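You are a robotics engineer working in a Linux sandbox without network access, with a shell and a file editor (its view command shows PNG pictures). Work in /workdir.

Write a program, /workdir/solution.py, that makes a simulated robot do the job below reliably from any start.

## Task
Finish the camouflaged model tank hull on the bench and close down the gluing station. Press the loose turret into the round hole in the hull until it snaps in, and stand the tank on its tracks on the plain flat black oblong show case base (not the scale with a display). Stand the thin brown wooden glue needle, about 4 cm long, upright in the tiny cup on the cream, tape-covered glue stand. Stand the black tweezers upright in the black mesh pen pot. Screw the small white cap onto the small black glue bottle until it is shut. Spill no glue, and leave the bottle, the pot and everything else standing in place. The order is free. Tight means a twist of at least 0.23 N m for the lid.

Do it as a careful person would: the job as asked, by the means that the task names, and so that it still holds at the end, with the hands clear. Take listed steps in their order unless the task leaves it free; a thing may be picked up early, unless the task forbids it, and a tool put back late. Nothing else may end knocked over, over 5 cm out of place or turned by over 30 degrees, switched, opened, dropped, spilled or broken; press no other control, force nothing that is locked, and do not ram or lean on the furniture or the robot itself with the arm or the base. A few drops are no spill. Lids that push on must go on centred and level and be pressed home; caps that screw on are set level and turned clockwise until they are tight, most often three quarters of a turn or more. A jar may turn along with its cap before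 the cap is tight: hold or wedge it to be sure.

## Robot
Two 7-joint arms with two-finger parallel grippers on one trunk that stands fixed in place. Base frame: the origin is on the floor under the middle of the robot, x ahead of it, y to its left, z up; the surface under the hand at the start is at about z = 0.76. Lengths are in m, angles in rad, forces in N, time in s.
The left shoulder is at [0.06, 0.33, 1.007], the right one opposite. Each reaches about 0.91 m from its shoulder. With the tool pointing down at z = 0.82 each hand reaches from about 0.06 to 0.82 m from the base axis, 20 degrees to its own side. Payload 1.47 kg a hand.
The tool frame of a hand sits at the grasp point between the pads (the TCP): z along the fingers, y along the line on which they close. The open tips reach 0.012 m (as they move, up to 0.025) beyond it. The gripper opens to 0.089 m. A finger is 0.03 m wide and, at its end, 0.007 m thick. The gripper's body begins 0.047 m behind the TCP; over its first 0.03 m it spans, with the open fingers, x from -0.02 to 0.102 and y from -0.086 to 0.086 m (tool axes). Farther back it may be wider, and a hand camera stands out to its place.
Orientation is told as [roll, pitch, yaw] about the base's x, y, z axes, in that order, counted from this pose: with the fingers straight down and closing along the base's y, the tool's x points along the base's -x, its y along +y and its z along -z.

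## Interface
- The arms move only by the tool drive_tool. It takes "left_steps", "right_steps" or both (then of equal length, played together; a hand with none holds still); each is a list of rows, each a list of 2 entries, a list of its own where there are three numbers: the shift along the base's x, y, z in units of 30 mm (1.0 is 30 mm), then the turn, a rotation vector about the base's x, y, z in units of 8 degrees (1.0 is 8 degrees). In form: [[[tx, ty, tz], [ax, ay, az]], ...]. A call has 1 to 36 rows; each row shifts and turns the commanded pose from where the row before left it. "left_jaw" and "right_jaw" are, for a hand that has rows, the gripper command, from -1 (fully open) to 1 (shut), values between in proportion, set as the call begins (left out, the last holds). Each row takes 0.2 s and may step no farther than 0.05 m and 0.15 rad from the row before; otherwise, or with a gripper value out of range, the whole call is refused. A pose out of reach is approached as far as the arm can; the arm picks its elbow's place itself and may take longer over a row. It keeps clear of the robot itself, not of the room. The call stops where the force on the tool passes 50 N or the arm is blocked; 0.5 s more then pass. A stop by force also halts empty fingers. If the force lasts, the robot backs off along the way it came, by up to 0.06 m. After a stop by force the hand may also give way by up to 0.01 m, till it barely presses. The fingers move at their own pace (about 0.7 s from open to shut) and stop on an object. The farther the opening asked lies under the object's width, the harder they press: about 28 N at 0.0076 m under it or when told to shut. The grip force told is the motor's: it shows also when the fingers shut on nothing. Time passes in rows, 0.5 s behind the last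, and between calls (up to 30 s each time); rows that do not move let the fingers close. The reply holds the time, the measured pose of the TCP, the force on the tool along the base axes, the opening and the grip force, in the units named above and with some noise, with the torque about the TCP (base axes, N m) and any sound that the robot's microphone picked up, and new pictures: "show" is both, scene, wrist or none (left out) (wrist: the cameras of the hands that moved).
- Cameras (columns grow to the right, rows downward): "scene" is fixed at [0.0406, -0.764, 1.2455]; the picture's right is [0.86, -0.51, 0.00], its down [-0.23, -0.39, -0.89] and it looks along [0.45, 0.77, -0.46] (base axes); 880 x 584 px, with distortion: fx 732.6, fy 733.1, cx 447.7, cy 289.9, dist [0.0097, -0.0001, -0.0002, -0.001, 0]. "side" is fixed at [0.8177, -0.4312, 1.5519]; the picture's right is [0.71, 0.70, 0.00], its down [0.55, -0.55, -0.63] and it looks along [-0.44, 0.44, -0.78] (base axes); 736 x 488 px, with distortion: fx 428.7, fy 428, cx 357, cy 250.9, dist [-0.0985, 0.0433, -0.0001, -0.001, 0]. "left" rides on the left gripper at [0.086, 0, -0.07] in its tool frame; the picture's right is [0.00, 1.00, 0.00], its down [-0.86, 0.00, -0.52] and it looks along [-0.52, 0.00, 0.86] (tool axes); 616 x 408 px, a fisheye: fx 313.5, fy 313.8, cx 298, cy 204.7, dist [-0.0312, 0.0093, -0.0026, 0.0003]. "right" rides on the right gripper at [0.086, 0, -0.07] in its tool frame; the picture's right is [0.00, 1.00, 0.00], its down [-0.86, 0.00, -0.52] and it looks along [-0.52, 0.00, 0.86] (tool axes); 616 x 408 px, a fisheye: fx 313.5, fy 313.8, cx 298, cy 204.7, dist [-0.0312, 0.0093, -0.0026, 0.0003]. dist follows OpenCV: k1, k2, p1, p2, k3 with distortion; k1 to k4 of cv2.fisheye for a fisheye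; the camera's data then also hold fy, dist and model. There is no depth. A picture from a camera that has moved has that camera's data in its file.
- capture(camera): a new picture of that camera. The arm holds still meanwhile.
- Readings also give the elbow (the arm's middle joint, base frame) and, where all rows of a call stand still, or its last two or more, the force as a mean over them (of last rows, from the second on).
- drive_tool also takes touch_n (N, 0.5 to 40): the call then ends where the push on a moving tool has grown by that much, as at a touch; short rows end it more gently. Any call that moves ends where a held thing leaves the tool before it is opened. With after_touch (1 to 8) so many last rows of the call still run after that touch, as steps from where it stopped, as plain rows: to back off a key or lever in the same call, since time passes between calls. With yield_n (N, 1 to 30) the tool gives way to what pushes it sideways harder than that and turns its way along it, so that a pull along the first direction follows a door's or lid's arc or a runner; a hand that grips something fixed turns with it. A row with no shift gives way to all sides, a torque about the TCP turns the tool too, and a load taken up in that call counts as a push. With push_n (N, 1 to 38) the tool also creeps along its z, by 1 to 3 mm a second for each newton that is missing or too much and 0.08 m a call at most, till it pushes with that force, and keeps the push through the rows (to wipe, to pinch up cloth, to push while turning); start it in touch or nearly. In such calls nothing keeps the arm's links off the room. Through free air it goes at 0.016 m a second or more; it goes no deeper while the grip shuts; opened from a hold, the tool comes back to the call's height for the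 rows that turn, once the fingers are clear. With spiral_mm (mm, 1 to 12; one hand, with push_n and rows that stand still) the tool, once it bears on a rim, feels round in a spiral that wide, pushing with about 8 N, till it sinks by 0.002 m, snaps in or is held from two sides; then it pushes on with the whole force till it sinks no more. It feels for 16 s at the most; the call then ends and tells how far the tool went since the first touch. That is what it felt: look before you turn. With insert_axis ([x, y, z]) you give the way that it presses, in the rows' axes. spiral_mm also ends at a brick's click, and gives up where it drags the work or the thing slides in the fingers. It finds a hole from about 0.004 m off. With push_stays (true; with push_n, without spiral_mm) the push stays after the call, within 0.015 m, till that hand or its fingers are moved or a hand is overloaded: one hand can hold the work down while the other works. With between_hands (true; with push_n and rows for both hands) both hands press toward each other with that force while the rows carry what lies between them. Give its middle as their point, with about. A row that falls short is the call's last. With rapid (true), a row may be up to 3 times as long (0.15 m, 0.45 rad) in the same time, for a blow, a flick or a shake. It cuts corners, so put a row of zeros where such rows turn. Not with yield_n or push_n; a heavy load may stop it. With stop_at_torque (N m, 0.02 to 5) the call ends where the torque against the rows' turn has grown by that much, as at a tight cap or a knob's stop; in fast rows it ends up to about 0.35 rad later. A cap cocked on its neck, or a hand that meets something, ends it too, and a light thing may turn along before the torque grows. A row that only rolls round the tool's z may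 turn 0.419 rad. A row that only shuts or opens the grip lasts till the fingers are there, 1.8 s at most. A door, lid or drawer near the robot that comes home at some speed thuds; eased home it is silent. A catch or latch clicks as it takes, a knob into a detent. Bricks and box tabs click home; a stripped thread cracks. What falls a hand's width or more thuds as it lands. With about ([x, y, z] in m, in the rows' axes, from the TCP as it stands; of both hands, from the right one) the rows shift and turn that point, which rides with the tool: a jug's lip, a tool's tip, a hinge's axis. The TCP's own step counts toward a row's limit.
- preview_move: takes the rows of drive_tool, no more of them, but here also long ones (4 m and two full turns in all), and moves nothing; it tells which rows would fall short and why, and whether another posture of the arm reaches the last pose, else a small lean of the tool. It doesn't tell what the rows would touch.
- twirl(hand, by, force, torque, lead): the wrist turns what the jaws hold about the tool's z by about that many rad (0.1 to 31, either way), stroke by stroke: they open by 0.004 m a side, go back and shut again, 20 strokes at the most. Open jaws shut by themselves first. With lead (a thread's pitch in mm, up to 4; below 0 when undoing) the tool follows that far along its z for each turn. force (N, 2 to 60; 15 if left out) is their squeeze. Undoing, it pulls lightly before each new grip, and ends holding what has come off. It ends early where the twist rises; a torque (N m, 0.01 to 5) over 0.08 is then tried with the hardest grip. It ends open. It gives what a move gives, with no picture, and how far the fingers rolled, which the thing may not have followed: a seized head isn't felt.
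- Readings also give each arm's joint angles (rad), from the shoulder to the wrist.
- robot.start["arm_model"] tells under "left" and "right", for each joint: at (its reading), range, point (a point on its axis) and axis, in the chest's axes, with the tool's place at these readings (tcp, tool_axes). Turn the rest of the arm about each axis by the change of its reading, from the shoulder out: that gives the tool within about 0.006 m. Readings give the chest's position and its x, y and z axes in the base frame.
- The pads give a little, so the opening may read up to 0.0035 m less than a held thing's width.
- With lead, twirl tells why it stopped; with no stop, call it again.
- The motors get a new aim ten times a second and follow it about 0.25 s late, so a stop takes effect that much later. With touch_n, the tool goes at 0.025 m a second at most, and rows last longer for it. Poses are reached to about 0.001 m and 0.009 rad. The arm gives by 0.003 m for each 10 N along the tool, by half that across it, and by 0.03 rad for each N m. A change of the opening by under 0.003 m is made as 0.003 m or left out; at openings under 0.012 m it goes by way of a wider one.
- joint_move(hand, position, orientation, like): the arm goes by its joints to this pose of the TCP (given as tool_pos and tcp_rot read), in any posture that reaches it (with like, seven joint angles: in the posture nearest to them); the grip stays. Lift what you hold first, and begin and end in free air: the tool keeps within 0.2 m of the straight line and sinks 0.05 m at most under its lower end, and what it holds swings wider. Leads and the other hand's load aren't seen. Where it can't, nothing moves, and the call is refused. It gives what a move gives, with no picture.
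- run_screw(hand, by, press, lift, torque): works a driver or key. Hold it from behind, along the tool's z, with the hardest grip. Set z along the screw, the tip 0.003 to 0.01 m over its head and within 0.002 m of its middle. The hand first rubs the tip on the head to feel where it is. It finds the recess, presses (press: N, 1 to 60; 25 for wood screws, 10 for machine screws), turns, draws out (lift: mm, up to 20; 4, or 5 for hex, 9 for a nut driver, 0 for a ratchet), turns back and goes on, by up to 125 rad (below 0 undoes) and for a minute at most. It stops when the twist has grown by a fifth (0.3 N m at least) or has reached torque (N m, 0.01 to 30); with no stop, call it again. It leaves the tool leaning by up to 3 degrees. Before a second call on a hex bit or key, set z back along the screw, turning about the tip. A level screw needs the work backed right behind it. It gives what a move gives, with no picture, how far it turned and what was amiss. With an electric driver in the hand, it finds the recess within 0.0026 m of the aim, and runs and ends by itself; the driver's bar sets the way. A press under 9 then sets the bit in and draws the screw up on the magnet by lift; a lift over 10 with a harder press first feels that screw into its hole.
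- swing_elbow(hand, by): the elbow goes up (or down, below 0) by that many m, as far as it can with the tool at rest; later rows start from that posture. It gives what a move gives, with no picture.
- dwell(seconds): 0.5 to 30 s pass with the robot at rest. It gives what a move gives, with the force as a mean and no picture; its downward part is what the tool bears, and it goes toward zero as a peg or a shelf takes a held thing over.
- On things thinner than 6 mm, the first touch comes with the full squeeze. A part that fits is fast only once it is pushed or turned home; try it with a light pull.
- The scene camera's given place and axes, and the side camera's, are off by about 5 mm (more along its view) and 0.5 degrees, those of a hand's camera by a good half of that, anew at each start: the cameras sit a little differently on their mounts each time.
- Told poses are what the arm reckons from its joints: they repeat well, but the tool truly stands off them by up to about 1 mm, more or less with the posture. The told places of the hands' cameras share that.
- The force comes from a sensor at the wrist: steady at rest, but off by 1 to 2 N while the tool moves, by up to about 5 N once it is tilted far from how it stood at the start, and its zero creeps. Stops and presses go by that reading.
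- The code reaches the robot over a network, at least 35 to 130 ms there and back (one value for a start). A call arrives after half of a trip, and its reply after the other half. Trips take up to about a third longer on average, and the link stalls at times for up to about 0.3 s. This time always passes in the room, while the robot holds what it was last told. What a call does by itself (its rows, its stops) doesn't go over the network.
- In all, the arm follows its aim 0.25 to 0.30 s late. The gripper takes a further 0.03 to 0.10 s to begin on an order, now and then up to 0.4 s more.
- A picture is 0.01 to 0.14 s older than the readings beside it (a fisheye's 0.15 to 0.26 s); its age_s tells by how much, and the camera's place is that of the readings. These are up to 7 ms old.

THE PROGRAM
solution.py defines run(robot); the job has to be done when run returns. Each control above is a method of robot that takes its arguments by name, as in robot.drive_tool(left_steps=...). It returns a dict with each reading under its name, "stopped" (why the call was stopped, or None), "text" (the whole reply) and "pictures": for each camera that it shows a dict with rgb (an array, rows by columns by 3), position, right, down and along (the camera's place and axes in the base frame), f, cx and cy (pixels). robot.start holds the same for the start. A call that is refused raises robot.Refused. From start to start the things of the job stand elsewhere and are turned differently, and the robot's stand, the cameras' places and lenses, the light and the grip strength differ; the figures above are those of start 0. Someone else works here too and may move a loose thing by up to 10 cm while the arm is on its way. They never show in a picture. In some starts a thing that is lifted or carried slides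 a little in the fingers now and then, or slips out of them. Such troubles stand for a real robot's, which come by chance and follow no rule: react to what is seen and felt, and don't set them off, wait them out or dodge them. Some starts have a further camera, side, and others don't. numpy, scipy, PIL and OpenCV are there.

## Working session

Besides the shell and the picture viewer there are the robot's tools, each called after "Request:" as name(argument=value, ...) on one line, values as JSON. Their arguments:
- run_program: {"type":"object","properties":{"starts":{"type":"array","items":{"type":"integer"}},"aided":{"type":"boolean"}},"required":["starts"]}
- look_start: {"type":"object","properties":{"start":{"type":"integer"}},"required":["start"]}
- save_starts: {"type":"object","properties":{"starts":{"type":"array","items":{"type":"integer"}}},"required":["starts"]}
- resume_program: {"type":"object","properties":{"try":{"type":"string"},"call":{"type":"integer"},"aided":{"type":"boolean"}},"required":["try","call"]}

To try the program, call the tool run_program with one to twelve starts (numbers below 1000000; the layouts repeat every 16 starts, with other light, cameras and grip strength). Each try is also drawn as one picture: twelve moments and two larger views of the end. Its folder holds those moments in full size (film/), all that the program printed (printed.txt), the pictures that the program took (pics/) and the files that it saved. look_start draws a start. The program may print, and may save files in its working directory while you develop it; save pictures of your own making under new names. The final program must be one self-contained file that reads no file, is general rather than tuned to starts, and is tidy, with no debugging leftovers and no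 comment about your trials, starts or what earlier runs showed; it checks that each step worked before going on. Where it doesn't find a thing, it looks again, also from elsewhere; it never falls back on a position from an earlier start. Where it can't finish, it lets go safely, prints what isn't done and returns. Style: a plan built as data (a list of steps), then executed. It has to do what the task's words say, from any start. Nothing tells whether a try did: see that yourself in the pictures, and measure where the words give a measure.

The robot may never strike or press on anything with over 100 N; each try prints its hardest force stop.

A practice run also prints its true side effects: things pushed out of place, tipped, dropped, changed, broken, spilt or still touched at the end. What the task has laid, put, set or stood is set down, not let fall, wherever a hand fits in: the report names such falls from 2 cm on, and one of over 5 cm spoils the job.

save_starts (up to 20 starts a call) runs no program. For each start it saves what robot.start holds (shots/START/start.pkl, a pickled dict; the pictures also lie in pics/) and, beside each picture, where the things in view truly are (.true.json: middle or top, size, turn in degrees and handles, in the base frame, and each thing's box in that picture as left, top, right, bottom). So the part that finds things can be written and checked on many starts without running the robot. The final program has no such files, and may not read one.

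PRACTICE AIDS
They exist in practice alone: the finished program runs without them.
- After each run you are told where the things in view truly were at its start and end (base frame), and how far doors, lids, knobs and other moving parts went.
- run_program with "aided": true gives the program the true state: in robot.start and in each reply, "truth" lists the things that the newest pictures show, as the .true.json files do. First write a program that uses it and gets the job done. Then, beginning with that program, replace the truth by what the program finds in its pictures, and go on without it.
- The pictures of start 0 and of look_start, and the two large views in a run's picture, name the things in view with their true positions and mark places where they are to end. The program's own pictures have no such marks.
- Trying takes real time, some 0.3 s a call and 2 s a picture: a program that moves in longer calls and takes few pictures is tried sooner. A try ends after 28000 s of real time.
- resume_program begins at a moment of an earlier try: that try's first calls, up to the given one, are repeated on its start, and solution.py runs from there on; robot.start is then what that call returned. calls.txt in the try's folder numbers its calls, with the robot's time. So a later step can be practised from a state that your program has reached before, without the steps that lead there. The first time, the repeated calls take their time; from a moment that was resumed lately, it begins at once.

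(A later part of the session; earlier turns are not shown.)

```bash
cd /workdir; cat src/d_things.py src/e_bench.py; cat src/d2_eyes.py
```

```text
# ------------------------------------------------------------------------------------ the things

@dataclass
class Thing:
    """Where a thing is: the foot of its axis, the direction in which it points, and which of its looks it has."""
    place: np.ndarray
    angle: float = 0.0
    form: str = None

    spot = property(lambda self: complex(*self.place[:2]))

    def point(self, along, up=0.0):
        return self.place + along * compass(self.angle) + up * UP

    def spread(self, points):
        """Points given in the thing's own axes, in the base frame."""
        n = points.shape[-1]
        return points @ turn(2, self.angle)[:n, :n].T + self.place[:n]

    def close_to(self, other):
        return (self.form == other.form and norm(self.place - other.place) < 0.008
                and abs(wrap(self.angle - other.angle)) < 0.15)

    def like(self, other, pose):
        """The pose that stands to this thing as the given one does to the other."""
        swing = wrap(self.angle - other.angle)
        return np.r_[self.place + turn(2, swing) @ (pose[:3] - other.place), pose[3] + swing, pose[4]]


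BOTTLE_TOP, CUP_DEPTH, POT_TOP, POT_FLOOR, DECK, CASE_TOP = 0.073, 0.019, 0.098, 0.004, 0.022, 0.012
STAND = (disc(0.042), 0.006)                # about the cup that it bears

# Outlines and heights of the room that each thing takes up.
BLOCKS = {
    "cap": [(disc(0.009), 0.016)],
    "bottle": [(disc(0.014), BOTTLE_TOP)],
    "capped bottle": [(disc(0.014), 0.079)],
    "turret": [(oblong(0.046, 0.034, -0.026), 0.018), (oblong(0.08, 0.004, 0), 0.018)],
    "hull": [(oblong(0.104, 0.05, -0.0555), DECK)],
    "tank": [(oblong(0.111, 0.05), DECK), (oblong(0.052, 0.034), 0.034), (oblong(0.08, 0.004, 0), 0.034)],
    "case": [(oblong(0.16, 0.075), CASE_TOP)],
    "tank on its base": [(oblong(0.16, 0.075), CASE_TOP + 0.034)],
    "tweezers": [],
    "pot": [(disc(0.041), POT_TOP)],
    "filled pot": [(disc(0.052), 0.147)],
    "needle": [],
    "cup": [STAND, (disc(0.007), CUP_DEPTH)],
    "filled cup": [STAND, (disc(0.018), 0.037)],
    "curing box": [(oblong(0.19, 0.19, -0.15) + [0, 0.065], 0.111), (oblong(0.04, 0.09, 0.04) + [0, 0.065], 0.055)],
}

# Balls (x, y, z, radius; in the thing's own axes) round the things that are carried.
BALLS = {
    "cap": np.array([(0, 0, 0.009, 0.01)]),
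    "turret": np.array([(x, 0, 0.011, 0.011) for x in (-0.014, 0, 0.012)]
                       + [(x, 0, 0.012, 0.005) for x in (0.04, 0.06, 0.075)]),
    "tank": np.array([(x, y, 0.011, 0.012) for x in (-0.045, -0.015, 0.015, 0.042) for y in (-0.015, 0.015)]),
    "tweezers": np.array([(x, 0, 0.0045, 0.005) for x in np.linspace(-0.066, 0.066, 9)]),
    "needle": np.array([(x, 0, 0.002, 0.002) for x in (-0.004, 0.011, 0.027)]),
}

# ------------------------------------------------------------------------------------- the bench

LOOK_TILT = 31 * DEG                        # the hand's camera then looks straight down
SURVEY = [(0.31, 0.31), (0.49, 0.46), (0.6, 0.31), (0.58, 0.1), (0.31, 0.1)]    # mirrored for the right hand
UNKNOWN = 0.93                              # what hasn't been looked at counts as filled up to here
BEYOND = [(oblong(1.2, 0.4) + [0.5, y], UNKNOWN) for y in (-0.72, 0.72)] + [(oblong(0.3, 1.8) + [1.0, 0], UNKNOWN)]


def overhead(point, heading, height=0.17):
    """The pose in which the hand's camera looks straight down at the point."""
    return pose_for(point + UP * height, heading, LOOK_TILT, EYE)


class Bench:
    """The two hands, and what they have seen on the bench."""

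    def __init__(self, robot):
        readings = dict(robot.start)
        self.hands = [Hand(robot, side, readings) for side in ("left", "right")]
        self.hands[0].other, self.hands[1].other = self.hands[::-1]
        self.mounts = {}
        self.views = []                         # of the last survey
        self.close_view = None                  # of the last close look
        self.things = {}
        self.forms = {name: [name] for name in BLOCKS}      # in which each thing is looked for
        self.vain_spots = {name: [] for name in BLOCKS}     # where a close look didn't show it
        self.untaken = {}                       # things as they lay when a hand failed to take them
        self.tried = []                         # the last poses of the ways taken in this attempt
        self.mishaps = []                       # those of attempts that went wrong

    def room(self, *without):
        if not self.views:
            return Room([(oblong(1.0, 1.8, 0.15), UNKNOWN)])
        return Room(BEYOND + [(thing.spread(outline), thing.place[2] + height)
                              for name, thing in self.things.items() if name not in without
                              for outline, height in BLOCKS[name]])

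    def plan(self, ways, *touching, then=None):
        """Routes to the ways, the best first; ways on which something went wrong count as worse."""
        def troubles(pose):
            return sum(norm(pose[:3] - other[:3]) < 0.02 and abs(tool_axes(pose) - tool_axes(other)).max() < 0.07
                       for other in self.mishaps)

        ways = [replace(way, cost=way.cost + 2 * troubles(way.poses[-1])) for way in ways]
        return plan_routes(self.room(), self.room(*touching), ways, then)

    def reach(self, ways, *touching, then=None):
        """Bring a hand to the first pose of the best of the ways, and return that way."""
        for route in self.plan(ways, *touching, then=then)[:20]:
            self.tried.append(route.way.poses[-1])
            if route.way.hand.travel(self.room(), route):
                return route.way
            self.tried.pop()
        raise OutOfReach("the arm has no free way")

    def park(self, hand):
        """Take the hand aside, with its elbow outward, and open it."""
        def elbow_inward(route):
            return 25 * max(0.39 - abs(hand.chain.forward(route.trail[-1])[2][1]), 0)

        if norm(hand.place - hand.rest) > 0.1:
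            self.reach([Way(hand, [pose_for(hand.rest, heading, LOOK_TILT)], hand.gap) for heading in circle(8)],
                       then=elbow_inward)
        if hand.gap < WIDE_OPEN - 0.003:
            hand.set_gap(WIDE_OPEN)

    def hover(self, hands, point, height, like=None):
        """Bring one of the hands to where its camera looks straight down on the point, and return that hand.

        If a way is given as like, its hand and its heading are preferred.
        """
        def unlike(hand, heading):
            return 20 * (hand is not like.hand) + 4 * abs(wrap(heading - like.poses[0][3])) if like else 0

        return self.reach([Way(hand, [overhead(point, heading, height)], WIDE_OPEN, unlike(hand, heading))
                           for hand in hands for heading in circle(8)]).hand

    def close_look(self, hand, name):
        self.close_view = View(hand.picture(), self.mounts[hand])
        return located(self.forms[name], self.close_view, self.things[name])

    def survey(self, shift):
        """Take views that cover the whole bench."""
        views = []
        for hand in self.hands:
            self.park(hand.other)
            points = np.multiply(SURVEY, [1, np.sign(hand.rest[1])]) + shift
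            pictures = [self.hover([hand], level(point, BENCH), 0.32).picture() for point in points]
            if hand not in self.mounts:
                self.mounts[hand] = Mount(pictures)
            views += [View(picture, self.mounts[hand]) for picture in pictures]
        self.park(self.hands[-1])
        self.views = views

    def spot(self, name):
        thing = found(self.forms[name], self.views, self.room(name), self.vain_spots[name])
        if thing:
            self.things[name] = thing
        return thing

    def search(self, *names):
        """Look over the whole bench for the things, and again from other places for those that don't show."""
        for shift in (0.0, 0.045, -0.045):
            self.survey(shift)
            names = [name for name in names if not self.spot(name)]
            if not names:
                return
        raise Missing(*names)

    def where(self, name):
        if name not in self.things:
            self.search(name)
        return self.things[name]

    def inspect(self, name, like=None):
        """Take a close look at the thing, wherever it has got to, and return the hand that did."""
        for _ in range(5):
            thing = self.where(name)
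            with suppress(OutOfReach):
                hand = self.hover(self.hands, thing.place, 0.17, like)
                seen = self.close_look(hand, name)
                if seen:
                    self.things[name] = seen
                    return hand
                self.mishaps.append(self.tried[-1])
            self.vain_spots[name].append(thing.spot)
            self.search(name)
        raise Missing(name)

    def approach(self, name, ways_to, then=None):
        """Bring a hand to the first pose of a way to the thing, and fit the way to what it sees from there."""
        for _ in range(4):
            thing = self.where(name)
            way = self.reach(ways_to(thing), name, then=then)
            seen = self.close_look(way.hand, name)
            if seen and seen.close_to(thing):
                self.things[name] = seen
                return replace(way, poses=[seen.like(thing, pose) for pose in way.poses])
            self.mishaps.append(self.tried[-1])
            self.park(way.hand)
            self.park(self.inspect(name))
        raise Setback(f"the {name} does not show where the hand would take it")

    def confirm(self, former, name, expected):
        """Check by sight, from other sides if need be, that the former thing has become the named one."""
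        del self.things[former]
        self.things[name] = replace(expected, form=name)
        for _ in range(3):
            hand = self.hover(self.hands, expected.place, 0.15 + max(height for _, height in BLOCKS[name]))
            seen = self.close_look(hand, name)
            if seen and norm(seen.place - expected.place) < 0.02:
                return
            self.mishaps.append(self.tried[-1])
            self.park(hand)
        self.things[former] = replace(self.things.pop(name), form=former)
        raise Setback(f"no {name} is to be seen")

    def stand_clear(self):
        """Put down what is held where it was taken, let go, and take both hands away."""
        for hand in sorted(self.hands, key=lambda hand: -hand.place[2]):
            if hand.hold and hand.gap > hand.hold.grip.width / 2:
                try:
                    self.put_back(hand)
                except Setback as setback:
                    print(f"could not put the {hand.hold.name} back: {setback}")
            hand.hold = None
            if hand.place[2] < AIRY and hand.gap < WIDE_OPEN - 0.003:
                hand.set_gap(min(hand.gap + 0.01, WIDE_OPEN))
                hand.go(moved(hand.pose, UP * 0.07))
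            self.park(hand)

    def put_back(self, hand):
        pose = hand.hold.pose
        self.reach([Way(hand, [moved(pose, UP * 0.07), moved(pose, UP * 0.008)], hand.gap)])
        hand.touch(moved(pose, -UP * 0.004), 2.5)
        self.things[hand.hold.name] = hand.hold.thing

# ---------------------------------------------------------------------------------------- sight

EYE = np.array([0.0861, 0.0, -0.0695])      # place and axes of a hand's camera in tool axes
EYE_AXES = np.array([[0, 1, 0], [-0.857, 0, -0.516], [-0.516, 0, 0.857]]).T
FAINT = 0.15                                # a score that isn't worth a second look
TINTS = np.float32([[0.5, 0.5, -1], [1, -1, 0]]).T      # from red, green and blue to yellowness and redness
LIGHT, YELLOW, RED, STREAK = range(4)       # the channels of a view, all on a logarithmic scale


def mirrored(points):
    return np.vstack([points, np.multiply(points, [1, -1, 1])])


def fisheye(lens, rays):
    """The pixels at which rays, given in the camera's axes, show."""
    aside = np.maximum(norm(rays[..., :2]), 1e-9)
    angle = np.arctan2(aside, rays[..., 2])
    radius = angle * np.polyval([*lens["dist"][::-1], 1], angle ** 2)
    return rays[..., :2] * (radius / aside)[..., None] * [lens["f"], lens["fy"]] + [lens["cx"], lens["cy"]]


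def log_colours(picture):
    return np.log(cv2.GaussianBlur(picture["rgb"].astype(np.float32), None, 0.6) + 12)


def values_at(image, pixels):
    return ndimage.map_coordinates(image, [pixels[..., 1], pixels[..., 0]], order=1, mode="nearest")


def redrawn(image, pixels):
    """The image's values at rows of pixels, nan outside of it; OpenCV takes only so many rows at a time."""
    return np.vstack([cv2.remap(image, pixels[first:first + 30000], None, cv2.INTER_LINEAR, borderValue=np.nan)
                      for first in range(0, len(pixels), 30000)])


def corrected(place, axes, error):
    return place + axes @ error[:3], axes @ Rotation.from_rotvec(error[3:]).as_matrix()


class Mount:
    """How a hand's camera truly sits, judged by where the open fingers show in pictures of different places."""

    EDGES = mirrored(np.vstack([np.linspace((0.015, 0.0464, 0.012), (0.015, 0.05, 0.012), 4),
                                np.linspace((0.011, 0.0443, 0.0124), (-0.012, 0.0443, 0.0124), 8),
                                np.linspace((-0.015, 0.0443, 0.008), (-0.015, 0.0443, -0.021), 8),
                                np.linspace((0.015, 0.0516, 0.01), (0.015, 0.0516, 0.001), 5)]))
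    PADS = mirrored(np.linspace((0, 0.0444, 0.005), (0, 0.0444, -0.02), 10))
    FINGER = np.array([(x, y, z) for x in (-0.016, 0.016)
                       for y, z in ((0.0435, 0.0135), (0.053, 0.0135), (0.0435, -0.04), (0.06, -0.04))])
    KNUCKLES = np.array([(0.012, y, z) for y, z in ((0.05, -0.02), (0.09, -0.02), (0.11, -0.06), (0.05, -0.06))])
    BODY_ROW = 360                          # the gripper's body fills the picture from this row on

    def __init__(self, pictures):
        self.lens = pictures[0]
        brightest = np.max([picture["rgb"].max(2) for picture in pictures], 0).astype(np.float32)
        pads = np.percentile(values_at(brightest, self.pixels(self.PADS, np.zeros(6))), 25)
        halfway = (pads + np.median(brightest)) / 2
        dark = cv2.resize(brightest, None, fx=3, fy=3, interpolation=cv2.INTER_CUBIC) < halfway
        outside = (ndimage.distance_transform_edt(~dark) - ndimage.distance_transform_edt(dark)) / 3

        def misfit(error):
            return values_at(outside, 3 * self.pixels(self.EDGES, error) + 1)

        shifts = np.mgrid[-6:7, -6:7, -4:5, :1, :1, :1].reshape(6, -1).T * [0.0015, 0.0015, 0.003, 0, 0, 0]
        rough = min(shifts, key=lambda error: np.minimum(abs(misfit(error)), 4).sum())
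        self.error = least_squares(lambda error: np.r_[misfit(error) / 0.5, error / 0.004], rough,
                                   x_scale=0.001, loss="soft_l1").x
        self.neutral = np.median([log_colours(picture)[:self.BODY_ROW] @ TINTS for picture in pictures], (0, 1, 2))
< truncated lines 308-400 >
...      scores = np.ones(len(spots))
        for cue in self.cues[::-1]:
            live = scores > least
            if live.any():
                scores[live] *= np.maximum(cue.strength(view, spots[live], angles[live], self.foot), 0)
        return scores

    def settled(self, view, spot, angle):
        """The middle of the poses that fit best close to the given one; None if they don't show."""
        turning = (self.turns > 1) * 4
        x, y, turned = np.mgrid[-7:8, -7:8, -turning:turning + 1].reshape(3, -1)
        for fineness in (0.3, 0.2):
            spots = spot + (x + 1j * y) * self.step * fineness
            angles = angle + turned * math.tau / self.turns * fineness
            scores = self.scores(view, spots, angles)
            if np.isnan(scores).mean() > 0.5:
                return None
            best = np.nanmax(scores)
            weights = np.exp((np.nan_to_num(scores) - best) / 0.03)
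            spot, angle = np.average(spots, weights=weights), np.average(angles, weights=weights)
        return Sighting(float(best), spot, float(angle))

    def sightings(self, view, middle, radius, count):
        """The places within the radius of the middle where the view looks most like the thing."""
        x, y = np.mgrid[-radius:radius:self.step, -radius:radius:self.step].reshape(2, -1)
        spots = middle + (x + 1j * y)[np.hypot(x, y) < radius]
        spots = spots[(spots.real > 0.14) & (abs(spots.imag) < 0.55)]
        rough = np.nan_to_num(self.cues[0].strength(view, spots, np.zeros(1), self.foot))
        spots = spots[np.argsort(-rough)[:np.clip((rough > 0.4).sum(), 1, 2000)]]
        spots, angles = np.repeat(spots, self.turns), np.tile(circle(self.turns), len(spots))
        scores, sightings = np.nan_to_num(self.scores(view, spots, angles, FAINT)), []
        while len(sightings) < count and scores.max() > FAINT:
            best = scores.argmax()
            sightings.append(self.settled(view, spots[best], angles[best]))
            scores[(abs(spots - spots[best]) < 4 * self.step) & (np.cos(angles - angles[best]) > 0)] = 0
        return best_first(sightings)

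    def thing(self, sighting, form, expected_angle=0.0):
        """The thing as sighted; where several directions look alike, the one nearest to the expected."""
        alike = 2 if self.reversible else 1
        angle = expected_angle + (self.turns > 1) * wrap(alike * (sighting.angle - expected_angle)) / alike
        return Thing(np.array([sighting.spot.real, sighting.spot.imag, self.foot]), angle, form)


# The points of the looks are written in mm.

def dots(*points):
    return np.array(points) / 1000


def ring(radius, z, count=16):
    return (radius * compass(circle(count)) + z * UP) / 1000


def frame(back, front, half, z):
    """Points along the four sides of an oblong."""
    sides = np.linspace((back, half, z), (front, half, z), 10)[1:-1]
    return mirrored(np.vstack([sides, [(x, share * half, z) for x in (back, front) for share in (0.2, 0.6)]])) / 1000


def strip(xs, ys, z):
    """Points on both sides of the x axis."""
    return mirrored(np.transpose(np.broadcast_arrays(xs, ys, z))) / 1000


def camouflage(z):
    """The cues of the turret's top at this height: its light patches and its green one on the brown ground."""
    patches = np.c_[[-22.5, -18, -13.5, -8.5, -2, 4.5, 14.5, 8, 12.5, -6.5],
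                    [4, -11.5, 10, 13, 11.5, 13, 1.5, -3, -7.5, -5], [z] * 10] / 1000
    ground = np.c_[[-16, -17, -11, -8, -2, 4, 9, 1, 3, -13], [2, -5, 3, 7, 5, 7.5, 6, -2, -9, -4], [z] * 10] / 1000
    return [Cue(YELLOW, ground, [], 0.18, 0.05),
            *(Cue(LIGHT, patches[half::2], [ground[half::2]], 0.22) for half in (0, 1)),
            Cue(YELLOW, patches, [ground], -0.05, 0.03),
            Cue(RED, ring(1, z, 10) + dots((-2.5, -3.5, 0)), [ground], -0.08)]


BLADES = np.array([[-68, -60, -52, -42, -30, -18, -6, 6, 18, 30, 42, 51],
                   [0, 0, 0, 0.4, 1.2, 2, 2.7, 3.2, 3.5, 3.5, 3.3, 3]])
TURRET_SIDES = np.array([[-25, -25, -20, -13, -1, 5, 10, 14], [3, 9, 14.7, 16, 16, 15.5, 12, 7.5]])
TURRET_NORMALS = np.array([[-1, -1, -0.25, 0, 0, 0.1, 0.72, 0.72], [0, 0, 0.97, 1, 1, 1, 0.7, 0.7]])
FLANKS = np.array([[-64, -52, -40, -28, -16, -4, 8, 20, 32, 44], [4, 4.1, 4.1, 4.1, 4.1, 4.1, 4.1, 3.8, 3, 2.1]])
SHOULDERS = [ring(radius, 44) for radius in (11.6, 12.4, 13.2)]
HANDLE = dots(*((x, 0, 2) for x in (-4.5, -2, 0, 2, 4.5)))
SLOTS = np.array([(x, y, 105) for x in (-122, -107, -92) for y in np.arange(8, 90, 19)]) / 1000
TRACKS, TAIL = np.arange(-36, 37, 12), np.arange(-64, -45, 6)
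RIM_CUE = Cue(LIGHT, np.tile(ring(38, 97, 12), (2, 1)), [np.vstack([ring(33, 97, 12), ring(43, 97, 12)])], -0.4)
CASE_CUE = Cue(LIGHT, frame(-77, 77, 34.5, 12), [frame(-83, 83, 40.5, z) for z in (12, 0)], -0.5)
CAP_CUES = [Cue(YELLOW, ring(6, 16), [ring(13, 16), ring(13, 0)], 0.04, -0.03),
            Cue(LIGHT, ring(13, 0), [ring(7.3, 16)], -0.6, -0.9),
            Cue(LIGHT, ring(18, 0), [ring(11, 16), ring(11, 0)], 0.05, -0.1)]
TURRET_RIM = strip(*(TURRET_SIDES - 1.8 * TURRET_NORMALS), 14)
ROUND_TURRET = [strip(*(TURRET_SIDES + 2 * TURRET_NORMALS), z) for z in (14, 5)]
GUN, BESIDE_GUN = (strip(np.arange(28, 73, 11), aside, 12) for aside in (0, 4.5))
TWEEZERS_CUES = [Cue(LIGHT, ring(1.5, 4), [ring(10, 4)], -0.15, 0.15),
                 Cue(LIGHT, strip([-66.5, -66.5], 0, 4), [strip([-73, -78], 0, 4)], -0.3, 0.8, either_way=True)]
LOOKS = {
    "cap": Look([Cue(LIGHT, ring(7, 16), [ring(10.5, 16), ring(11, 0)], 0.16), *CAP_CUES,
                 Cue(STREAK, ring(3, 16), [ring(8.6, 16)], -0.01, 0.01)], 0.7),
    "upturned cap": Look([Cue(LIGHT, ring(7.4, 16), [ring(4.5, 16)], 0.4), *CAP_CUES,
                          Cue(LIGHT, ring(7.4, 16), [ring(10.5, 16), ring(11, 0)], 0.08, -0.05)], 0.7, step=0.0015),
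    "lying cap": Look([Cue(LIGHT, ring(5, 16), [ring(11, 0)], 0.12), *CAP_CUES,
                       Cue(YELLOW, strip([-7, 7], 7.5, 12), [strip([-9.5, 9.5], 10, 9)], 0.06, 0.02, either_way=True),
                       Cue(LIGHT, strip([-7, -7, 7, 7], [1, 5, 1, 5], 16),
                           [strip([-9.2, -9.2, 9.2, 9.2], [1, 5, 1, 5], 9)], 0.15),
                       Cue(LIGHT, strip([-5, 0, 5], 7.5, 13), [strip([-5, 0, 5], 0, 17)], -0.08, 0.08),
                       Cue(LIGHT, strip([9.3, 9.3], [1, 3], 9), [strip([-9.3, -9.3], [1, 3], 9)], -0.15, 0.8)],
                      0.65, turns=36, step=0.0015),
    "bottle": Look([Cue(LIGHT, ring(11.8, 46), [ring(15.5, 44)], -0.5),
                    Cue(LIGHT, ring(3, 73), [ring(16, 44)], -1.0),
                    Cue(LIGHT, ring(9, 57), [ring(11.8, 47)], 0.3, -0.2)], 0.55),
    "capped bottle": Look([Cue(LIGHT, ring(3, 78), SHOULDERS, 0.6), Cue(LIGHT, ring(7.5, 78), SHOULDERS, 0.6),
                           Cue(LIGHT, ring(17, 44), SHOULDERS, 0.4)], 0.6, step=0.001),
    "turret": Look([Cue(YELLOW, ring(9, 14), [ring(31, 14)], 0.12), Cue(YELLOW, TURRET_RIM, ROUND_TURRET, 0.2),
                    Cue(YELLOW, GUN, [BESIDE_GUN], 0.1, -0.02)], 0.6, turns=120, foot=BENCH + 0.004),
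    "upturned turret": Look([Cue(LIGHT, ring(7.5, 18), [ring(12, 13)], -0.2, -0.05),
                             Cue(YELLOW, ring(12.5, 13), [], 0.1),
                             Cue(LIGHT, ring(7, 18), [ring(3, 18)], 0.05, 0.15, either_way=True),
                             Cue(LIGHT, ring(7, 18), [ring(13, 13)], -0.7, -1.1),
                             Cue(LIGHT, TURRET_RIM, ROUND_TURRET, -0.2, either_way=True),
                             Cue(LIGHT, GUN, [BESIDE_GUN], -0.15, 0.05, either_way=True)], 0.42, turns=120),
    "turret on the hull": Look([Cue(YELLOW, ring(12, 25), [ring(62, 10)], 0.2), *camouflage(25)],
                               0.42, turns=60, foot=BENCH + 0.004),
    "hull": Look([Cue(LIGHT, ring(8.8, 22), [ring(12, 22)], -0.7), Cue(LIGHT, ring(9.7, 22), [ring(11, 22)], -1.0, 1.5),
                  Cue(YELLOW, frame(-50, 42, 21.5, 22), [frame(-55, 47.5, 26, 22), frame(-58, 51, 28, 0)], 0.12),
                  Cue(LIGHT, strip([-46, -46, -41, -41], [6, 12, 6, 12], 22),
                      [strip(-33, [6, 12, 6, 12], 22)], -0.12, 0.2)], 0.5, turns=48),
    "tank": Look([Cue(YELLOW, ring(12, 34), [], 0.15), *camouflage(34),
                  Cue(YELLOW, strip(TRACKS, 21.5, 22), [strip(TRACKS, 26, 22), strip(TRACKS, 28, 0)], 0.1, -0.1)],
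                 0.45, turns=60),
    "case": Look([Cue(LIGHT, ring(25, 12), [ring(95, 0)], -0.4, 0.3), CASE_CUE,
                  Cue(STREAK, frame(-60, 60, 22, 12), [], 0.04, 0.08)], 0.4, turns=72, step=0.003, reversible=True),
    "tank on its base": Look([Cue(YELLOW, ring(15, 37), [], 0.15), CASE_CUE,
                              Cue(LIGHT, frame(-42, 42, 18, 34), [frame(-72, 72, 34.5, 12)], 0.4)],
                             0.6, turns=72, step=0.003, reversible=True),
    "flat tweezers": Look([*TWEEZERS_CUES, Cue(LIGHT, strip([51, 51], 0, 4), [strip([59, 63], 0, 4)], -0.3, 0.6),
                           *(Cue(LIGHT, strip(xs, ys - 1.3, 4), [strip(xs, 0, 4)], 0.1, 0.35, either_way=True)
                             for xs, ys in (FLANKS[:, :4], FLANKS[:, 6:9])),
                           Cue(LIGHT, strip(FLANKS[0, 7:], 0, 4), [strip(FLANKS[0, 7:], 4.5, 4)], -0.6, -0.1),
                           *(Cue(LIGHT, inner, [outer], -0.45) for inner, outer in
                             zip(*(np.split(strip(FLANKS[0], FLANKS[1] + aside, 4), 2) for aside in (-1.3, 2))))],
                          0.65, turns=180),
    "tweezers": Look([*TWEEZERS_CUES, Cue(LIGHT, strip(*BLADES[:, 7:], 4), [strip(BLADES[0, 7:], 0, 4)], -0.1, 0.7),
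                      Cue(LIGHT, strip([51, 51], 3, 4), [strip([58, 63], 3, 4)], -0.3, 0.6),
                      Cue(LIGHT, strip(TAIL, 0, 4), [strip(TAIL, 3, 4)], -0.35, either_way=True),
                      *(Cue(LIGHT, blade, [blade + [0, aside, 0]], -0.45)
                        for blade, aside in zip(np.split(strip(*BLADES, 4), 2), (0.005, -0.005)))], 0.38, turns=180),
    "pot": Look([RIM_CUE, Cue(LIGHT, ring(28, 4), [ring(46, 0)], -0.4)], 0.7),
    "filled pot": Look([RIM_CUE, Cue(LIGHT, strip([43, 45, 47], 0, 97), [strip([43, 45, 47], 5, 97)], -0.3)],
                       0.85, turns=180),
    "needle": Look([Cue(YELLOW, ring(0.5, 2), [ring(9, 0)], 0.18),
                    Cue(STREAK, strip([-22, -16, -12, 34, 40, 46], 1, 1), [], 0.04, 0.08),
                    Cue(STREAK, strip(np.arange(10, 27, 4), 2.5, 1), [], 0.03, 0.08),
                    Cue(STREAK, strip(np.arange(10, 27, 2), 0, 1), [strip(np.arange(10, 27, 2), 3, 1)], 0.02, -0.04),
                    Cue(RED, HANDLE, [HANDLE + [0, aside, 0] for aside in (-0.004, 0.004)], 0.06),
                    Cue(RED, HANDLE, [ring(9, 0, 5)], 0.16, 0.27),
                    *(Cue(YELLOW, dots((3 * end, 0, 2)), [dots((9.5 * end, 0, 2))], 0.17) for end in (1, -1)),
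                    *(Cue(YELLOW, HANDLE, [HANDLE + [0, aside, 0]], 0.17) for aside in (-0.0035, 0.0035))],
                   0.5, turns=72, step=0.0015),
    "cup": Look([Cue(YELLOW, ring(4.8, 19), [ring(8.5, 19), ring(9, 0)], -0.12),
                 Cue(YELLOW, ring(11, 0), [], 0.12, 0.0),
                 Cue(RED, ring(9, 0), [], 0.02, 0.07),
                 Cue(LIGHT, ring(3, 15), [ring(10, 0)], 0, -0.3)], 0.75, foot=BENCH + 0.019),
    "filled cup": Look([Cue(RED, ring(0.5, 28), [ring(5.5, 28)], 0.06),
                        Cue(YELLOW, ring(0.5, 28), [ring(5.5, 28)], 0.12)], 0.85, step=0.001, foot=BENCH + 0.019),
    "curing box": Look([Cue(RED, ring(4, 108), [ring(24, 105)], 0.4, 0.2),
                        Cue(LIGHT, SLOTS, [SLOTS + [0, 0.0095, 0]], -0.4, -0.15)], 0.8, turns=180, step=0.003),
}

# The forms in which a thing may lie once it has been handled; a look that others can pass for comes after them.
FORMS = {"cap": ["upturned cap", "lying cap", "cap"],
         "turret": ["upturned turret", "turret", "turret on the hull"],
         "tweezers": ["flat tweezers", "tweezers"]}


def ranked(look, views):
    """Sightings of a thing, the best first, each judged by all views that show its place."""
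    judged = []
    for candidate in best_first(sighting for view in views for sighting in look.sightings(view, view.spot, 0.3, 3)):
        if any(candidate.same_as(other) for other in judged):
            continue
        scores, weights = [candidate.score], [1]
        for view in views:
            aside = abs(candidate.spot - view.spot)
            sighting = aside < 0.32 and look.settled(view, candidate.spot, candidate.angle)
            if sighting:
                scores.append(sighting.score)
                weights.append((0.1 + aside) ** -2)
        judged.append(replace(candidate, score=np.average(scores, weights=weights)))
    return best_first(judged)


def found(forms, views, room, vain_spots):
    """The likeliest place of a thing in views from afar, or None.

    It can't lie inside what stands in the room, and spots that were looked at in vain count for less.
    """
    def worth(candidate):
        form, sighting = candidate
        free = room.clearance(np.array([[sighting.spot.real, sighting.spot.imag, BENCH + 0.05, 0]])) > 0
        letdowns = sum(abs(sighting.spot - spot) < 0.015 for spot in vain_spots)
        return free * sighting.score / LOOKS[form].sure * 0.7 ** letdowns

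    best = max(((form, sighting) for form in forms for sighting in ranked(LOOKS[form], views)), key=worth, default=None)
    return LOOKS[best[0]].thing(best[1], best[0]) if best and worth(best) > 0.5 else None


def located(forms, view, expected):
    """The thing near its expected place, in the first of the forms that a view from close by shows; or None."""
    for form in forms:
        look = LOOKS[form]
        for best in look.sightings(view, expected.spot, 0.03, 3)[:1]:
            if best.score > look.sure:
                return look.thing(best, form, expected.angle)
    return None


def bareness(views):
    """A function that tells how far round points on the bench the views show its plain, light top without a speck."""
    cell, corner = 0.002, np.array([0.1, -0.6])
    spots = (np.mgrid[:350, :600].transpose(1, 2, 0) * cell + corner) @ [1, 1j]

    def maps(channel, points):
        values = np.array([view.sample(channel, points, spots.ravel(), np.zeros(1), BENCH).max(1) for view in views])
        return np.where([abs(spots - view.spot) < 0.25 for view in views], values.reshape(-1, *spots.shape), np.nan)

    lights, streaks = maps(LIGHT, dots((0, 0, 0))), maps(STREAK, ring(1, 0, 5))
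    edges = np.hypot(*np.gradient(ndimage.gaussian_filter(lights, (0, 0.8, 0.8)), axis=(1, 2)))
    plain = 2 * ((edges < 0.04) & (lights > np.nanmedian(lights) - 0.3)).sum(0) > np.isfinite(edges).sum(0)
    plain &= np.nansum(streaks - 0.02 - np.nanmedian(streaks), 0) < 0
    distances = cell * ndimage.distance_transform_edt(np.pad(plain, 1))[1:-1, 1:-1]
    return lambda points: values_at(distances.T, (points[..., :2] - corner) / cell)
```

```bash
cd /workdir; cat src/a_head.py src/c_hand.py
```

```text
"""Finish the model tank and close down the gluing station.

A tool pose is the array (x, y, z, heading, tilt).  The jaws always close along a level line.  The
heading is the compass direction of the hand's camera side; the tilt is 0 with the fingers straight
down and grows as the camera side rises.  Lengths are in m, angles in rad.
"""
import math
import warnings
from contextlib import suppress
from dataclasses import dataclass, replace
from functools import lru_cache

import cv2
import numpy as np
from scipy import ndimage
from scipy.optimize import least_squares
from scipy.spatial.transform import Rotation

BENCH = 0.76            # height of the bench top
CLUTTER = 0.779         # only the fingers go below this height
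AIRY = 1.0              # height at which an arm may change its posture
WIDE_OPEN = 0.0888
DEG = math.pi / 180
UP = np.array([0.0, 0.0, 1.0])


class Setback(Exception):
    """A step did not work; the message says how that showed."""


class Slip(Setback):
    """A thing has left the fingers."""


class OutOfReach(Setback):
    """There is no way to a place."""


class Missing(Setback):
    """The things with these names could not be found."""

    def __str__(self):
        return "nowhere to be seen: " + ", ".join(self.args)


# ------------------------------------------------------------------------------------- geometry

def norm(v, **kw):
    return np.linalg.norm(v, axis=-1, **kw)


def wrap(angle):
    return (angle + math.pi) % math.tau - math.pi


def compass(angle):
    """Level unit vector(s) at the angle from the base's x."""
    angle = np.asarray(angle, float)
    return np.stack([np.cos(angle), np.sin(angle), 0 * angle], -1)


def bearing(v):
    return math.atan2(v[1], v[0])


def circle(count):
    return np.arange(count) * math.tau / count


def level(p, z):
    return np.array([p[0], p[1], z])


def turn(axis, angle):
    """Rotation matrices about the coordinate axis with this index."""
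    angle = np.asarray(angle, float)
    i, j = (axis + 1) % 3, (axis + 2) % 3
    m = np.zeros(angle.shape + (3, 3))
    m[..., axis, axis] = 1
    m[..., i, i] = m[..., j, j] = np.cos(angle)
    m[..., j, i] = np.sin(angle)
    m[..., i, j] = -m[..., j, i]
    return m


def tool_axes(pose):
    return turn(2, pose[..., 3]) @ turn(1, -pose[..., 4]) * [1, -1, -1]


def pose_for(point, heading, tilt=0.0, spot=(0.0, 0.0, 0.0)):
    """The pose that brings a spot, given in tool axes, to the point."""
    pose = np.array([*point, heading, tilt], float)
    pose[:3] -= tool_axes(pose) @ spot
    return pose


def moved(pose, shift):
    return pose + np.r_[shift, 0, 0]


def raised(pose, height):
    return moved(pose, UP * max(height - pose[2], 0))


def between(keys, count):
    """The keys (next to last axis) joined by straight lines of so many steps each."""
    keys = np.asarray(keys, float)
    share = np.arange(1, count + 1)[:, None] / count
    legs = keys[..., :-1, None, :] + share * np.diff(keys, axis=-2)[..., None, :]
    return np.concatenate([keys[..., :1, :], legs.reshape(*keys.shape[:-2], -1, keys.shape[-1])], -2)


def oblong(length, width, start=None):
    """Corners of a rectangle along x, centred unless its start is given."""
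    x = -length / 2 if start is None else start
    return np.array([[x, -width / 2], [x + length, -width / 2], [x + length, width / 2], [x, width / 2]])


def disc(radius, count=24):
    return radius * compass(circle(count))[:, :2]


# --------------------------------------------------------------------------------------- motion

DOWNWARD = np.diag([-1.0, 1.0, -1.0])       # tool axes at roll, pitch and yaw 0
TRUNK = np.array([(0.06, y, z, 0.065) for y in (0.33, -0.33) for z in (0.78, 0.86, 0.94)]
                 + [(-0.1, 0, z, 0.04) for z in np.arange(0.8, 1.6, 0.06)])
NO_LOAD = np.zeros((0, 4))
HEADROOM = 0.012                            # least clearance of the fingers and their load in flight
FLIGHT_LEVELS = [0.82, 0.835, 0.85, 0.88, 0.92, 0.97, 1.03, 1.1]


@dataclass
class Way:
    """One way of doing something: the poses that a hand goes through, and what speaks against it."""
    hand: "Hand"
    poses: list
    gap: float
    cost: float = 0.0
    grip: "Grip" = None                     # by which it takes something
    groping: float = math.inf               # what it costs if there is something in the way of the fingers


@dataclass
class Route:
    """How a hand gets to a way and on through it: the key poses, and the trail of its postures."""
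    cost: float
    way: Way
    keys: list
    by_joints: bool                         # whether it first has to go by its joints to the trail's start
    trail: np.ndarray = None


def rows_through(place, axes, poses):
    """The shifts and turns that lead from the place and axes through the poses."""
    turns = tool_axes(poses) @ np.swapaxes([axes, *tool_axes(poses[:-1])], 1, 2)
    return np.c_[np.diff([place, *poses[:, :3]], axis=0), Rotation.from_matrix(turns).as_rotvec()]


def in_short_rows(rows):
    """The same motion, with rows that are too long for the robot cut into equal parts."""
    parts = np.maximum(np.ceil(np.maximum(norm(rows[:, :3]) / 0.049, norm(rows[:, 3:]) / 0.148)), 1).astype(int)
    return list(np.repeat(rows / parts[:, None], parts, 0))


def penalty(clearance, least, ample):
    """0 with ample clearance, rising to 3 at the least that is allowed, endless below that."""
    return np.where(clearance < least, np.inf, 3 * np.clip((ample - clearance) / (ample - least), 0, 1) ** 2)


def crowding(arms, other):
    """Penalty for how close an arm, in any array of postures, comes to the other; both are given as balls."""
    cost = penalty(np.minimum(ball_gap(arms[..., LINKS, :], other), ball_gap(arms, other[LINKS])), 0.04, 0.08)
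    close = norm(arms[..., 0, :3] - other[0, :3]) < 0.35
    near = arms[close]
    bodies = np.minimum(ball_gap(near[:, BODY], other[:LINKS.start]), ball_gap(near[:, FINGERS], other[BODY]))
    cost[close] += penalty(bodies, 0.004, 0.03) + penalty(ball_gap(near[:, FINGERS], other[FINGERS]), 0.0, 0.005)
    return cost


def flight_cost(room, place, axes, gap, load):
    """Penalty for how close a hand and its load come to things at these places in the air."""
    fingers, body = hand_balls(gap)
    ends = room.clearance(carried(np.vstack([fingers, load]), place, axes), CLUTTER)
    return (penalty(room.clearance(carried(body, place, axes), CLUTTER), 0.005, 0.03)
            + np.where(ends < HEADROOM, np.inf, 0))


class Hand:
    """One arm with its gripper: readings, straight moves, and routes that keep clear of everything."""

    def __init__(self, robot, side, readings):
        self.robot, self.side, self.readings = robot, side, readings
        self.chain = Chain(robot.start["arm_model"][side], robot.start["chest position"])
        self.other = None
        self.hold = None                        # what the hand has picked up
        self.aim = None                         # the commanded place and axes, while they are known
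        self.rest = np.array([0.3, math.copysign(0.44, self.chain.shoulder[1]), 1.12])

    def read(self, name):
        return np.array(self.readings[f"{self.side}_{name}"])

    place = property(lambda self: self.read("tool_pos"))
    axes = property(lambda self: Rotation.from_euler("xyz", self.read("tcp_rot")).as_matrix() @ DOWNWARD)
    joints = property(lambda self: self.read("joint angles"))
    gap = property(lambda self: float(self.read("finger_gap")))
    load = property(lambda self: self.hold.balls if self.hold else NO_LOAD)
    airy = property(lambda self: AIRY + len(self.load) * 0.008)

    @property
    def pose(self):
        axes = self.axes
        return np.r_[self.place, math.atan2(axes[0, 1], -axes[1, 1]), math.atan2(axes[2, 0], -axes[2, 2])]

    def call(self, control, **arguments):
        try:
            reply = getattr(self.robot, control)(**arguments)
        except self.robot.Refused as refusal:
            raise Setback(f"{control} was refused: {refusal}") from None
        self.readings.update(reply)
        return reply

    def picture(self):
        self.call("dwell", seconds=0.5)         # a picture is older than the readings beside it
        return self.robot.capture(camera=self.side)["pictures"][self.side]

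    def steps(self, rows):
        """The robot's form of the rows; here a row is a shift in m and a rotation vector in rad."""
        return {f"{self.side}_steps": [[(row[:3] / 0.03).tolist(), (row[3:] / (8 * DEG)).tolist()]
                                       for row in np.asarray(rows, float)]}

    def drive(self, rows, gap=None, **options):
        options.update(self.steps(rows))
        if gap is not None:
            options[f"{self.side}_jaw"] = float(np.clip(1 - 2 * gap / WIDE_OPEN, -1, 1))
        aim, self.aim = self.aim, None
        reply = self.call("drive_tool", **options)
        self.check_hold()
        if gap is not None and not reply["stopped"]:
            self.aim = aim
        return reply

    def check_hold(self):
        if self.hold and self.gap < self.hold.grip.width / 2:
            raise Slip(f"the {self.hold.name} slipped out of the fingers")

    def set_gap(self, gap):
        self.drive(np.zeros((1, 6)), gap)

    def line(self, *poses, step=None, **options):
        """Straight through the poses, turning the short way round; tells why it stopped, if it did."""
        step = step or (0.03 if self.hold else 0.04)
        keys = np.array([self.pose, *poses])
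        keys[:, 3] = np.unwrap(keys[:, 3])
        (place, axes), rows = self.aim or (self.place, self.axes), []
        for a, b in zip(keys, keys[1:]):
            count = max(math.ceil(norm(b[:3] - a[:3]) / step), math.ceil(norm(b[3:] - a[3:]) / 0.13), 1)
            if rows and rows[-1][:3] @ (b - a)[:3] < 0.9 * norm(rows[-1][:3]) * norm((b - a)[:3]):
                rows.append(np.zeros(6))        # the arm would cut the corner otherwise
            rows += in_short_rows(rows_through(place, axes, between([a, b], count)[1:]))
            place, axes = b[:3], tool_axes(b)
        for first in range(0, len(rows), 36):
            reply = self.drive(rows[first:first + 36], **options)
            if reply["stopped"]:
                return reply["stopped"]
            if any("out of reach" in key for key in reply):
                raise Setback(f"the {self.side} arm was at the end of its reach")
        self.aim = place, axes
        return None

    def go(self, *poses, **options):
        """Like line, but the hand has to get there."""
        for _ in range(3):
            stopped = self.line(*poses, **options)
            if stopped and "left the tool" not in stopped:
                raise Setback(f"the {self.side} hand was {stopped}")
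            if not stopped:
                if norm(self.place - poses[-1][:3]) < 0.002 and abs(self.axes - tool_axes(poses[-1])).max() < 0.03:
                    return
                self.aim, poses = None, poses[-1:]
        raise Setback(f"the {self.side} hand did not reach its place")

    def touch(self, pose, force=3.0, step=0.002):
        """Slowly toward the pose; tells whether something was met on the way."""
        return bool(self.line(pose, step=step, touch_n=force))

    def press(self, rows, force):
        """Push down with the force through the rows, then ease off."""
        self.drive(rows, push_n=force)
        self.drive([[0, 0, 0.0003 * max(self.lift() - 3, 0), 0, 0, 0]])

    def lift(self):
        """The steady upward force on the hand."""
        self.drive(np.zeros((4, 6)))
        return self.read("mean force")[2]

    def balls(self, q=None, gap=None):
        """Balls round the whole arm, as it stands unless told otherwise."""
        q = self.joints if q is None else q
        hand = carried(np.vstack(hand_balls(self.gap if gap is None else gap)), *self.chain.forward(q)[:2])
        return np.concatenate([hand, self.chain.link_balls(q)], -2)

    def arm_cost(self, room, trails, gap):
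        """Penalty for trails of postures: strain, and closeness to the room and to the robot.

        A trail that begins in the present posture may take a few steps to get out of a tight spot.
        """
        balls = self.balls(trails, gap)
        body, links = balls[..., BODY, :], balls[..., LINKS, :]
        own = np.minimum(ball_gap(np.concatenate([balls[..., :LINKS.start:3, :], links[..., 2:, :]], -2), TRUNK),
                         ball_gap(body, links[..., :4, :]))
        cost = (penalty(room.clearance(links[..., 1:, :], CLUTTER), 0.01, 0.04) + penalty(own, 0.0, 0.03)
                + penalty(self.chain.leeway(trails).min(-1), 0.12, 0.3) / 3 + self.chain.strain(trails))
        cost += crowding(balls, self.other.balls())
        leaving = np.logical_and.accumulate(np.isinf(cost), -1) & (norm(trails - self.joints) < 0.6)
        return 0.5 * (np.where(leaving, 3, cost).max(-1) + cost[..., -1])

    def rated(self, room, routes, postures):
        """The routes that the arm can follow from the postures, with that cost added."""
        if not routes:
            return []
        trails, miss = self.chain.follow(np.array(postures), between([route.keys for route in routes], 12))
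        steps = norm(np.diff(trails, axis=1))
        costs = self.arm_cost(room, trails, max(route.way.gap for route in routes)) + 0.04 * steps.sum(1)
        costs[(miss > 0.004) | (steps.max(1) > 0.9)] = np.inf
        return [replace(route, cost=route.cost + cost, trail=trail)
                for route, cost, trail in zip(routes, costs, trails) if np.isfinite(cost)]

    def direct_routes(self, room, ways, here, q, gap, load):
        """Routes up, across and down from the pose here, which leave the posture to the robot."""
        routes, haste = [], 2 if len(load) else 1
        for way in ways:
            first = way.poses[0]
            short = wrap(first[3] - here[3])
            for swing in (short, short - math.copysign(math.tau, short))[:1 + (abs(short) > 0.6)]:
                poses = np.add(way.poses, [0, 0, 0, here[3] + swing - first[3], 0])
                heights = np.unique(np.maximum(FLIGHT_LEVELS, min(here[2], first[2])))
                legs = np.array([[here, raised(here, z), raised(poses[0], z), poses[0]] for z in heights])
                paths = between(legs[:, 1:], 14)
                cost = flight_cost(room, paths[..., :3], tool_axes(paths), gap, load).max(-1)
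                cost += haste * (2 * norm(np.diff(legs[..., :3], axis=1)).sum(1) + 0.15 * abs(swing))
                if np.isfinite(cost.min()):
                    routes.append(Route(way.cost + cost.min(), way, [*legs[cost.argmin()], *poses[1:]], False))
        return self.rated(room, routes, [q] * len(routes))

    def joint_routes(self, room, ways):
        """Routes by the joints to a fresh posture high above each way's first pose."""
        routes, postures = [], []
        for way in ways:
            above = raised(way.poses[0], self.airy)
            for q in self.chain.good_postures(above, 4):
                effort = 2 * norm(above[:3] - self.place) + 0.1 * norm(q - self.joints) + (6 if self.hold else 0.8)
                routes.append(Route(way.cost + effort, way, [above, *way.poses], True))
                postures.append(q)
        return self.rated(room, routes, postures)

    def swing_keys(self, room, start, goal):
        """Postures through which the joints can go from start to goal, or None."""
        halfway = (start + goal) / 2
        rests = self.chain.good_postures(np.r_[self.rest, 0, 0], 3)
        for via in ([], [halfway - [0, 0.3 * np.sign(halfway[1]), 0, 0, 0, 0, 0]], *([q] for q in rests)):
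            keys = np.array([start, *via, goal])
            trail = between(keys, 30)
            flight = flight_cost(room, *self.chain.forward(trail)[:2], self.gap, self.load).max()
            if np.isfinite(flight + self.arm_cost(room, trail, self.gap)):
                return keys
        return None

    def move_joints(self, goal, depth=0):
        """Go by the joints to the posture, in halves where the robot finds no way."""
        place, axes = self.chain.forward(goal)[:2]
        with warnings.catch_warnings():
            warnings.simplefilter("ignore")     # any of the angles will do where they aren't unique
            angles = Rotation.from_matrix(axes @ DOWNWARD).as_euler("xyz")
        try:
            reply = self.call("joint_move", hand=self.side, position=place.tolist(),
                              orientation=angles.tolist(), like=goal.tolist())
        except Setback:
            if depth == 2:
                raise
            self.move_joints((self.joints + goal) / 2, depth + 1)
            return self.move_joints(goal, depth + 1)
        self.aim = None
        self.check_hold()
        if reply["stopped"]:
            raise Setback(f"the {self.side} arm was {reply['stopped']}")

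    def rise(self, room):
        """Up to where the posture may change, and toward the shoulder if the arm is too short otherwise."""
        top, inward = raised(self.pose, self.airy), compass(bearing(self.chain.shoulder - self.place))
        for pull in (0, 0.06, 0.12, 0.18):
            way = Way(self, [moved(top, inward * pull)], self.gap)
            for route in self.direct_routes(room, [way], self.pose, self.joints, self.gap, self.load):
                return self.go(*route.keys[1:])
        return self.go(top)

    def travel(self, room, route):
        """Go along the route to the first pose of its way, unless it turns out to be barred; tells which."""
        if not route.by_joints:
            rows = rows_through(self.place, self.axes, between(route.keys, 7)[1:])
            if any("fall short" in key for key in self.call("preview_move", **self.steps(rows))):
                return False
            up, across, down = route.keys[1:4]
            self.go(up, (up + across) / 2, across, down)
            return True
        self.rise(room)
        keys = self.swing_keys(room, self.joints, route.trail[0])
        if keys is None:
            return False
        for a, b in zip(keys, keys[1:]):
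            for q in between([a, b], math.ceil(abs(b - a)[:6].max() / 0.7 + 0.01))[1:]:
                self.move_joints(q)
        self.go(route.way.poses[0])
        return True


def cleared(room, ways, gap, load):
    """The ways with their first pose raised as far as it takes to fly there."""
    kept = []
    for way in ways:
        firsts = np.add(way.poses[0], np.outer(np.arange(0, 0.2, 0.005), [0, 0, 1, 0, 0]))
        cost = flight_cost(room, firsts[:, :3], tool_axes(firsts), gap, load) + 0.06 * np.arange(len(firsts))
        best = cost.argmin()
        if np.isfinite(cost[best]):
            kept.append(replace(way, poses=[firsts[best], *way.poses[1:]], cost=way.cost + 0.06 * best))
    return kept


def feasible(room, ways):
    """The ways on which the hand itself stays clear of things, with their closeness added to the cost."""
    kept = []
    for way in ways:
        path = between([way.poses[0], *way.poses], 5)
        fingers, body = (carried(balls, path[:, :3], tool_axes(path)) for balls in hand_balls(way.gap))
        cost = (penalty(room.clearance(body, BENCH), 0.003, 0.02)
                + np.minimum(penalty(room.clearance(fingers), 0.0, 0.008), way.groping)).max()
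        if np.isfinite(cost):
            kept.append(replace(way, cost=way.cost + float(cost)))
    return kept


def plan_routes(room, work_room, ways, then=None):
    """Routes to the ways, the best first.

    work_room is the room without what the ways are meant to touch.  then tells, for a route, the
    cost of what has to follow it.
    """
    routes = []
    for hand in dict.fromkeys(way.hand for way in ways):
        own = feasible(work_room, cleared(room, [way for way in ways if way.hand is hand], hand.gap, hand.load))
        routes += hand.direct_routes(room, own, hand.pose, hand.joints, hand.gap, hand.load)
        routes += hand.joint_routes(room, own)
    routes.sort(key=lambda route: route.cost)
    if then:
        whole, least = [], math.inf
        for route in routes[:150]:
            if whole and route.cost + least - 0.5 > whole[0].cost:
                break
            more = then(route)
            if np.isfinite(more):
                least = min(least, more, 3.0)
                whole = sorted(whole + [replace(route, cost=route.cost + more)], key=lambda route: route.cost)
        routes = whole
    if not routes:
        raise OutOfReach("no arm can get there")
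    return routes
```

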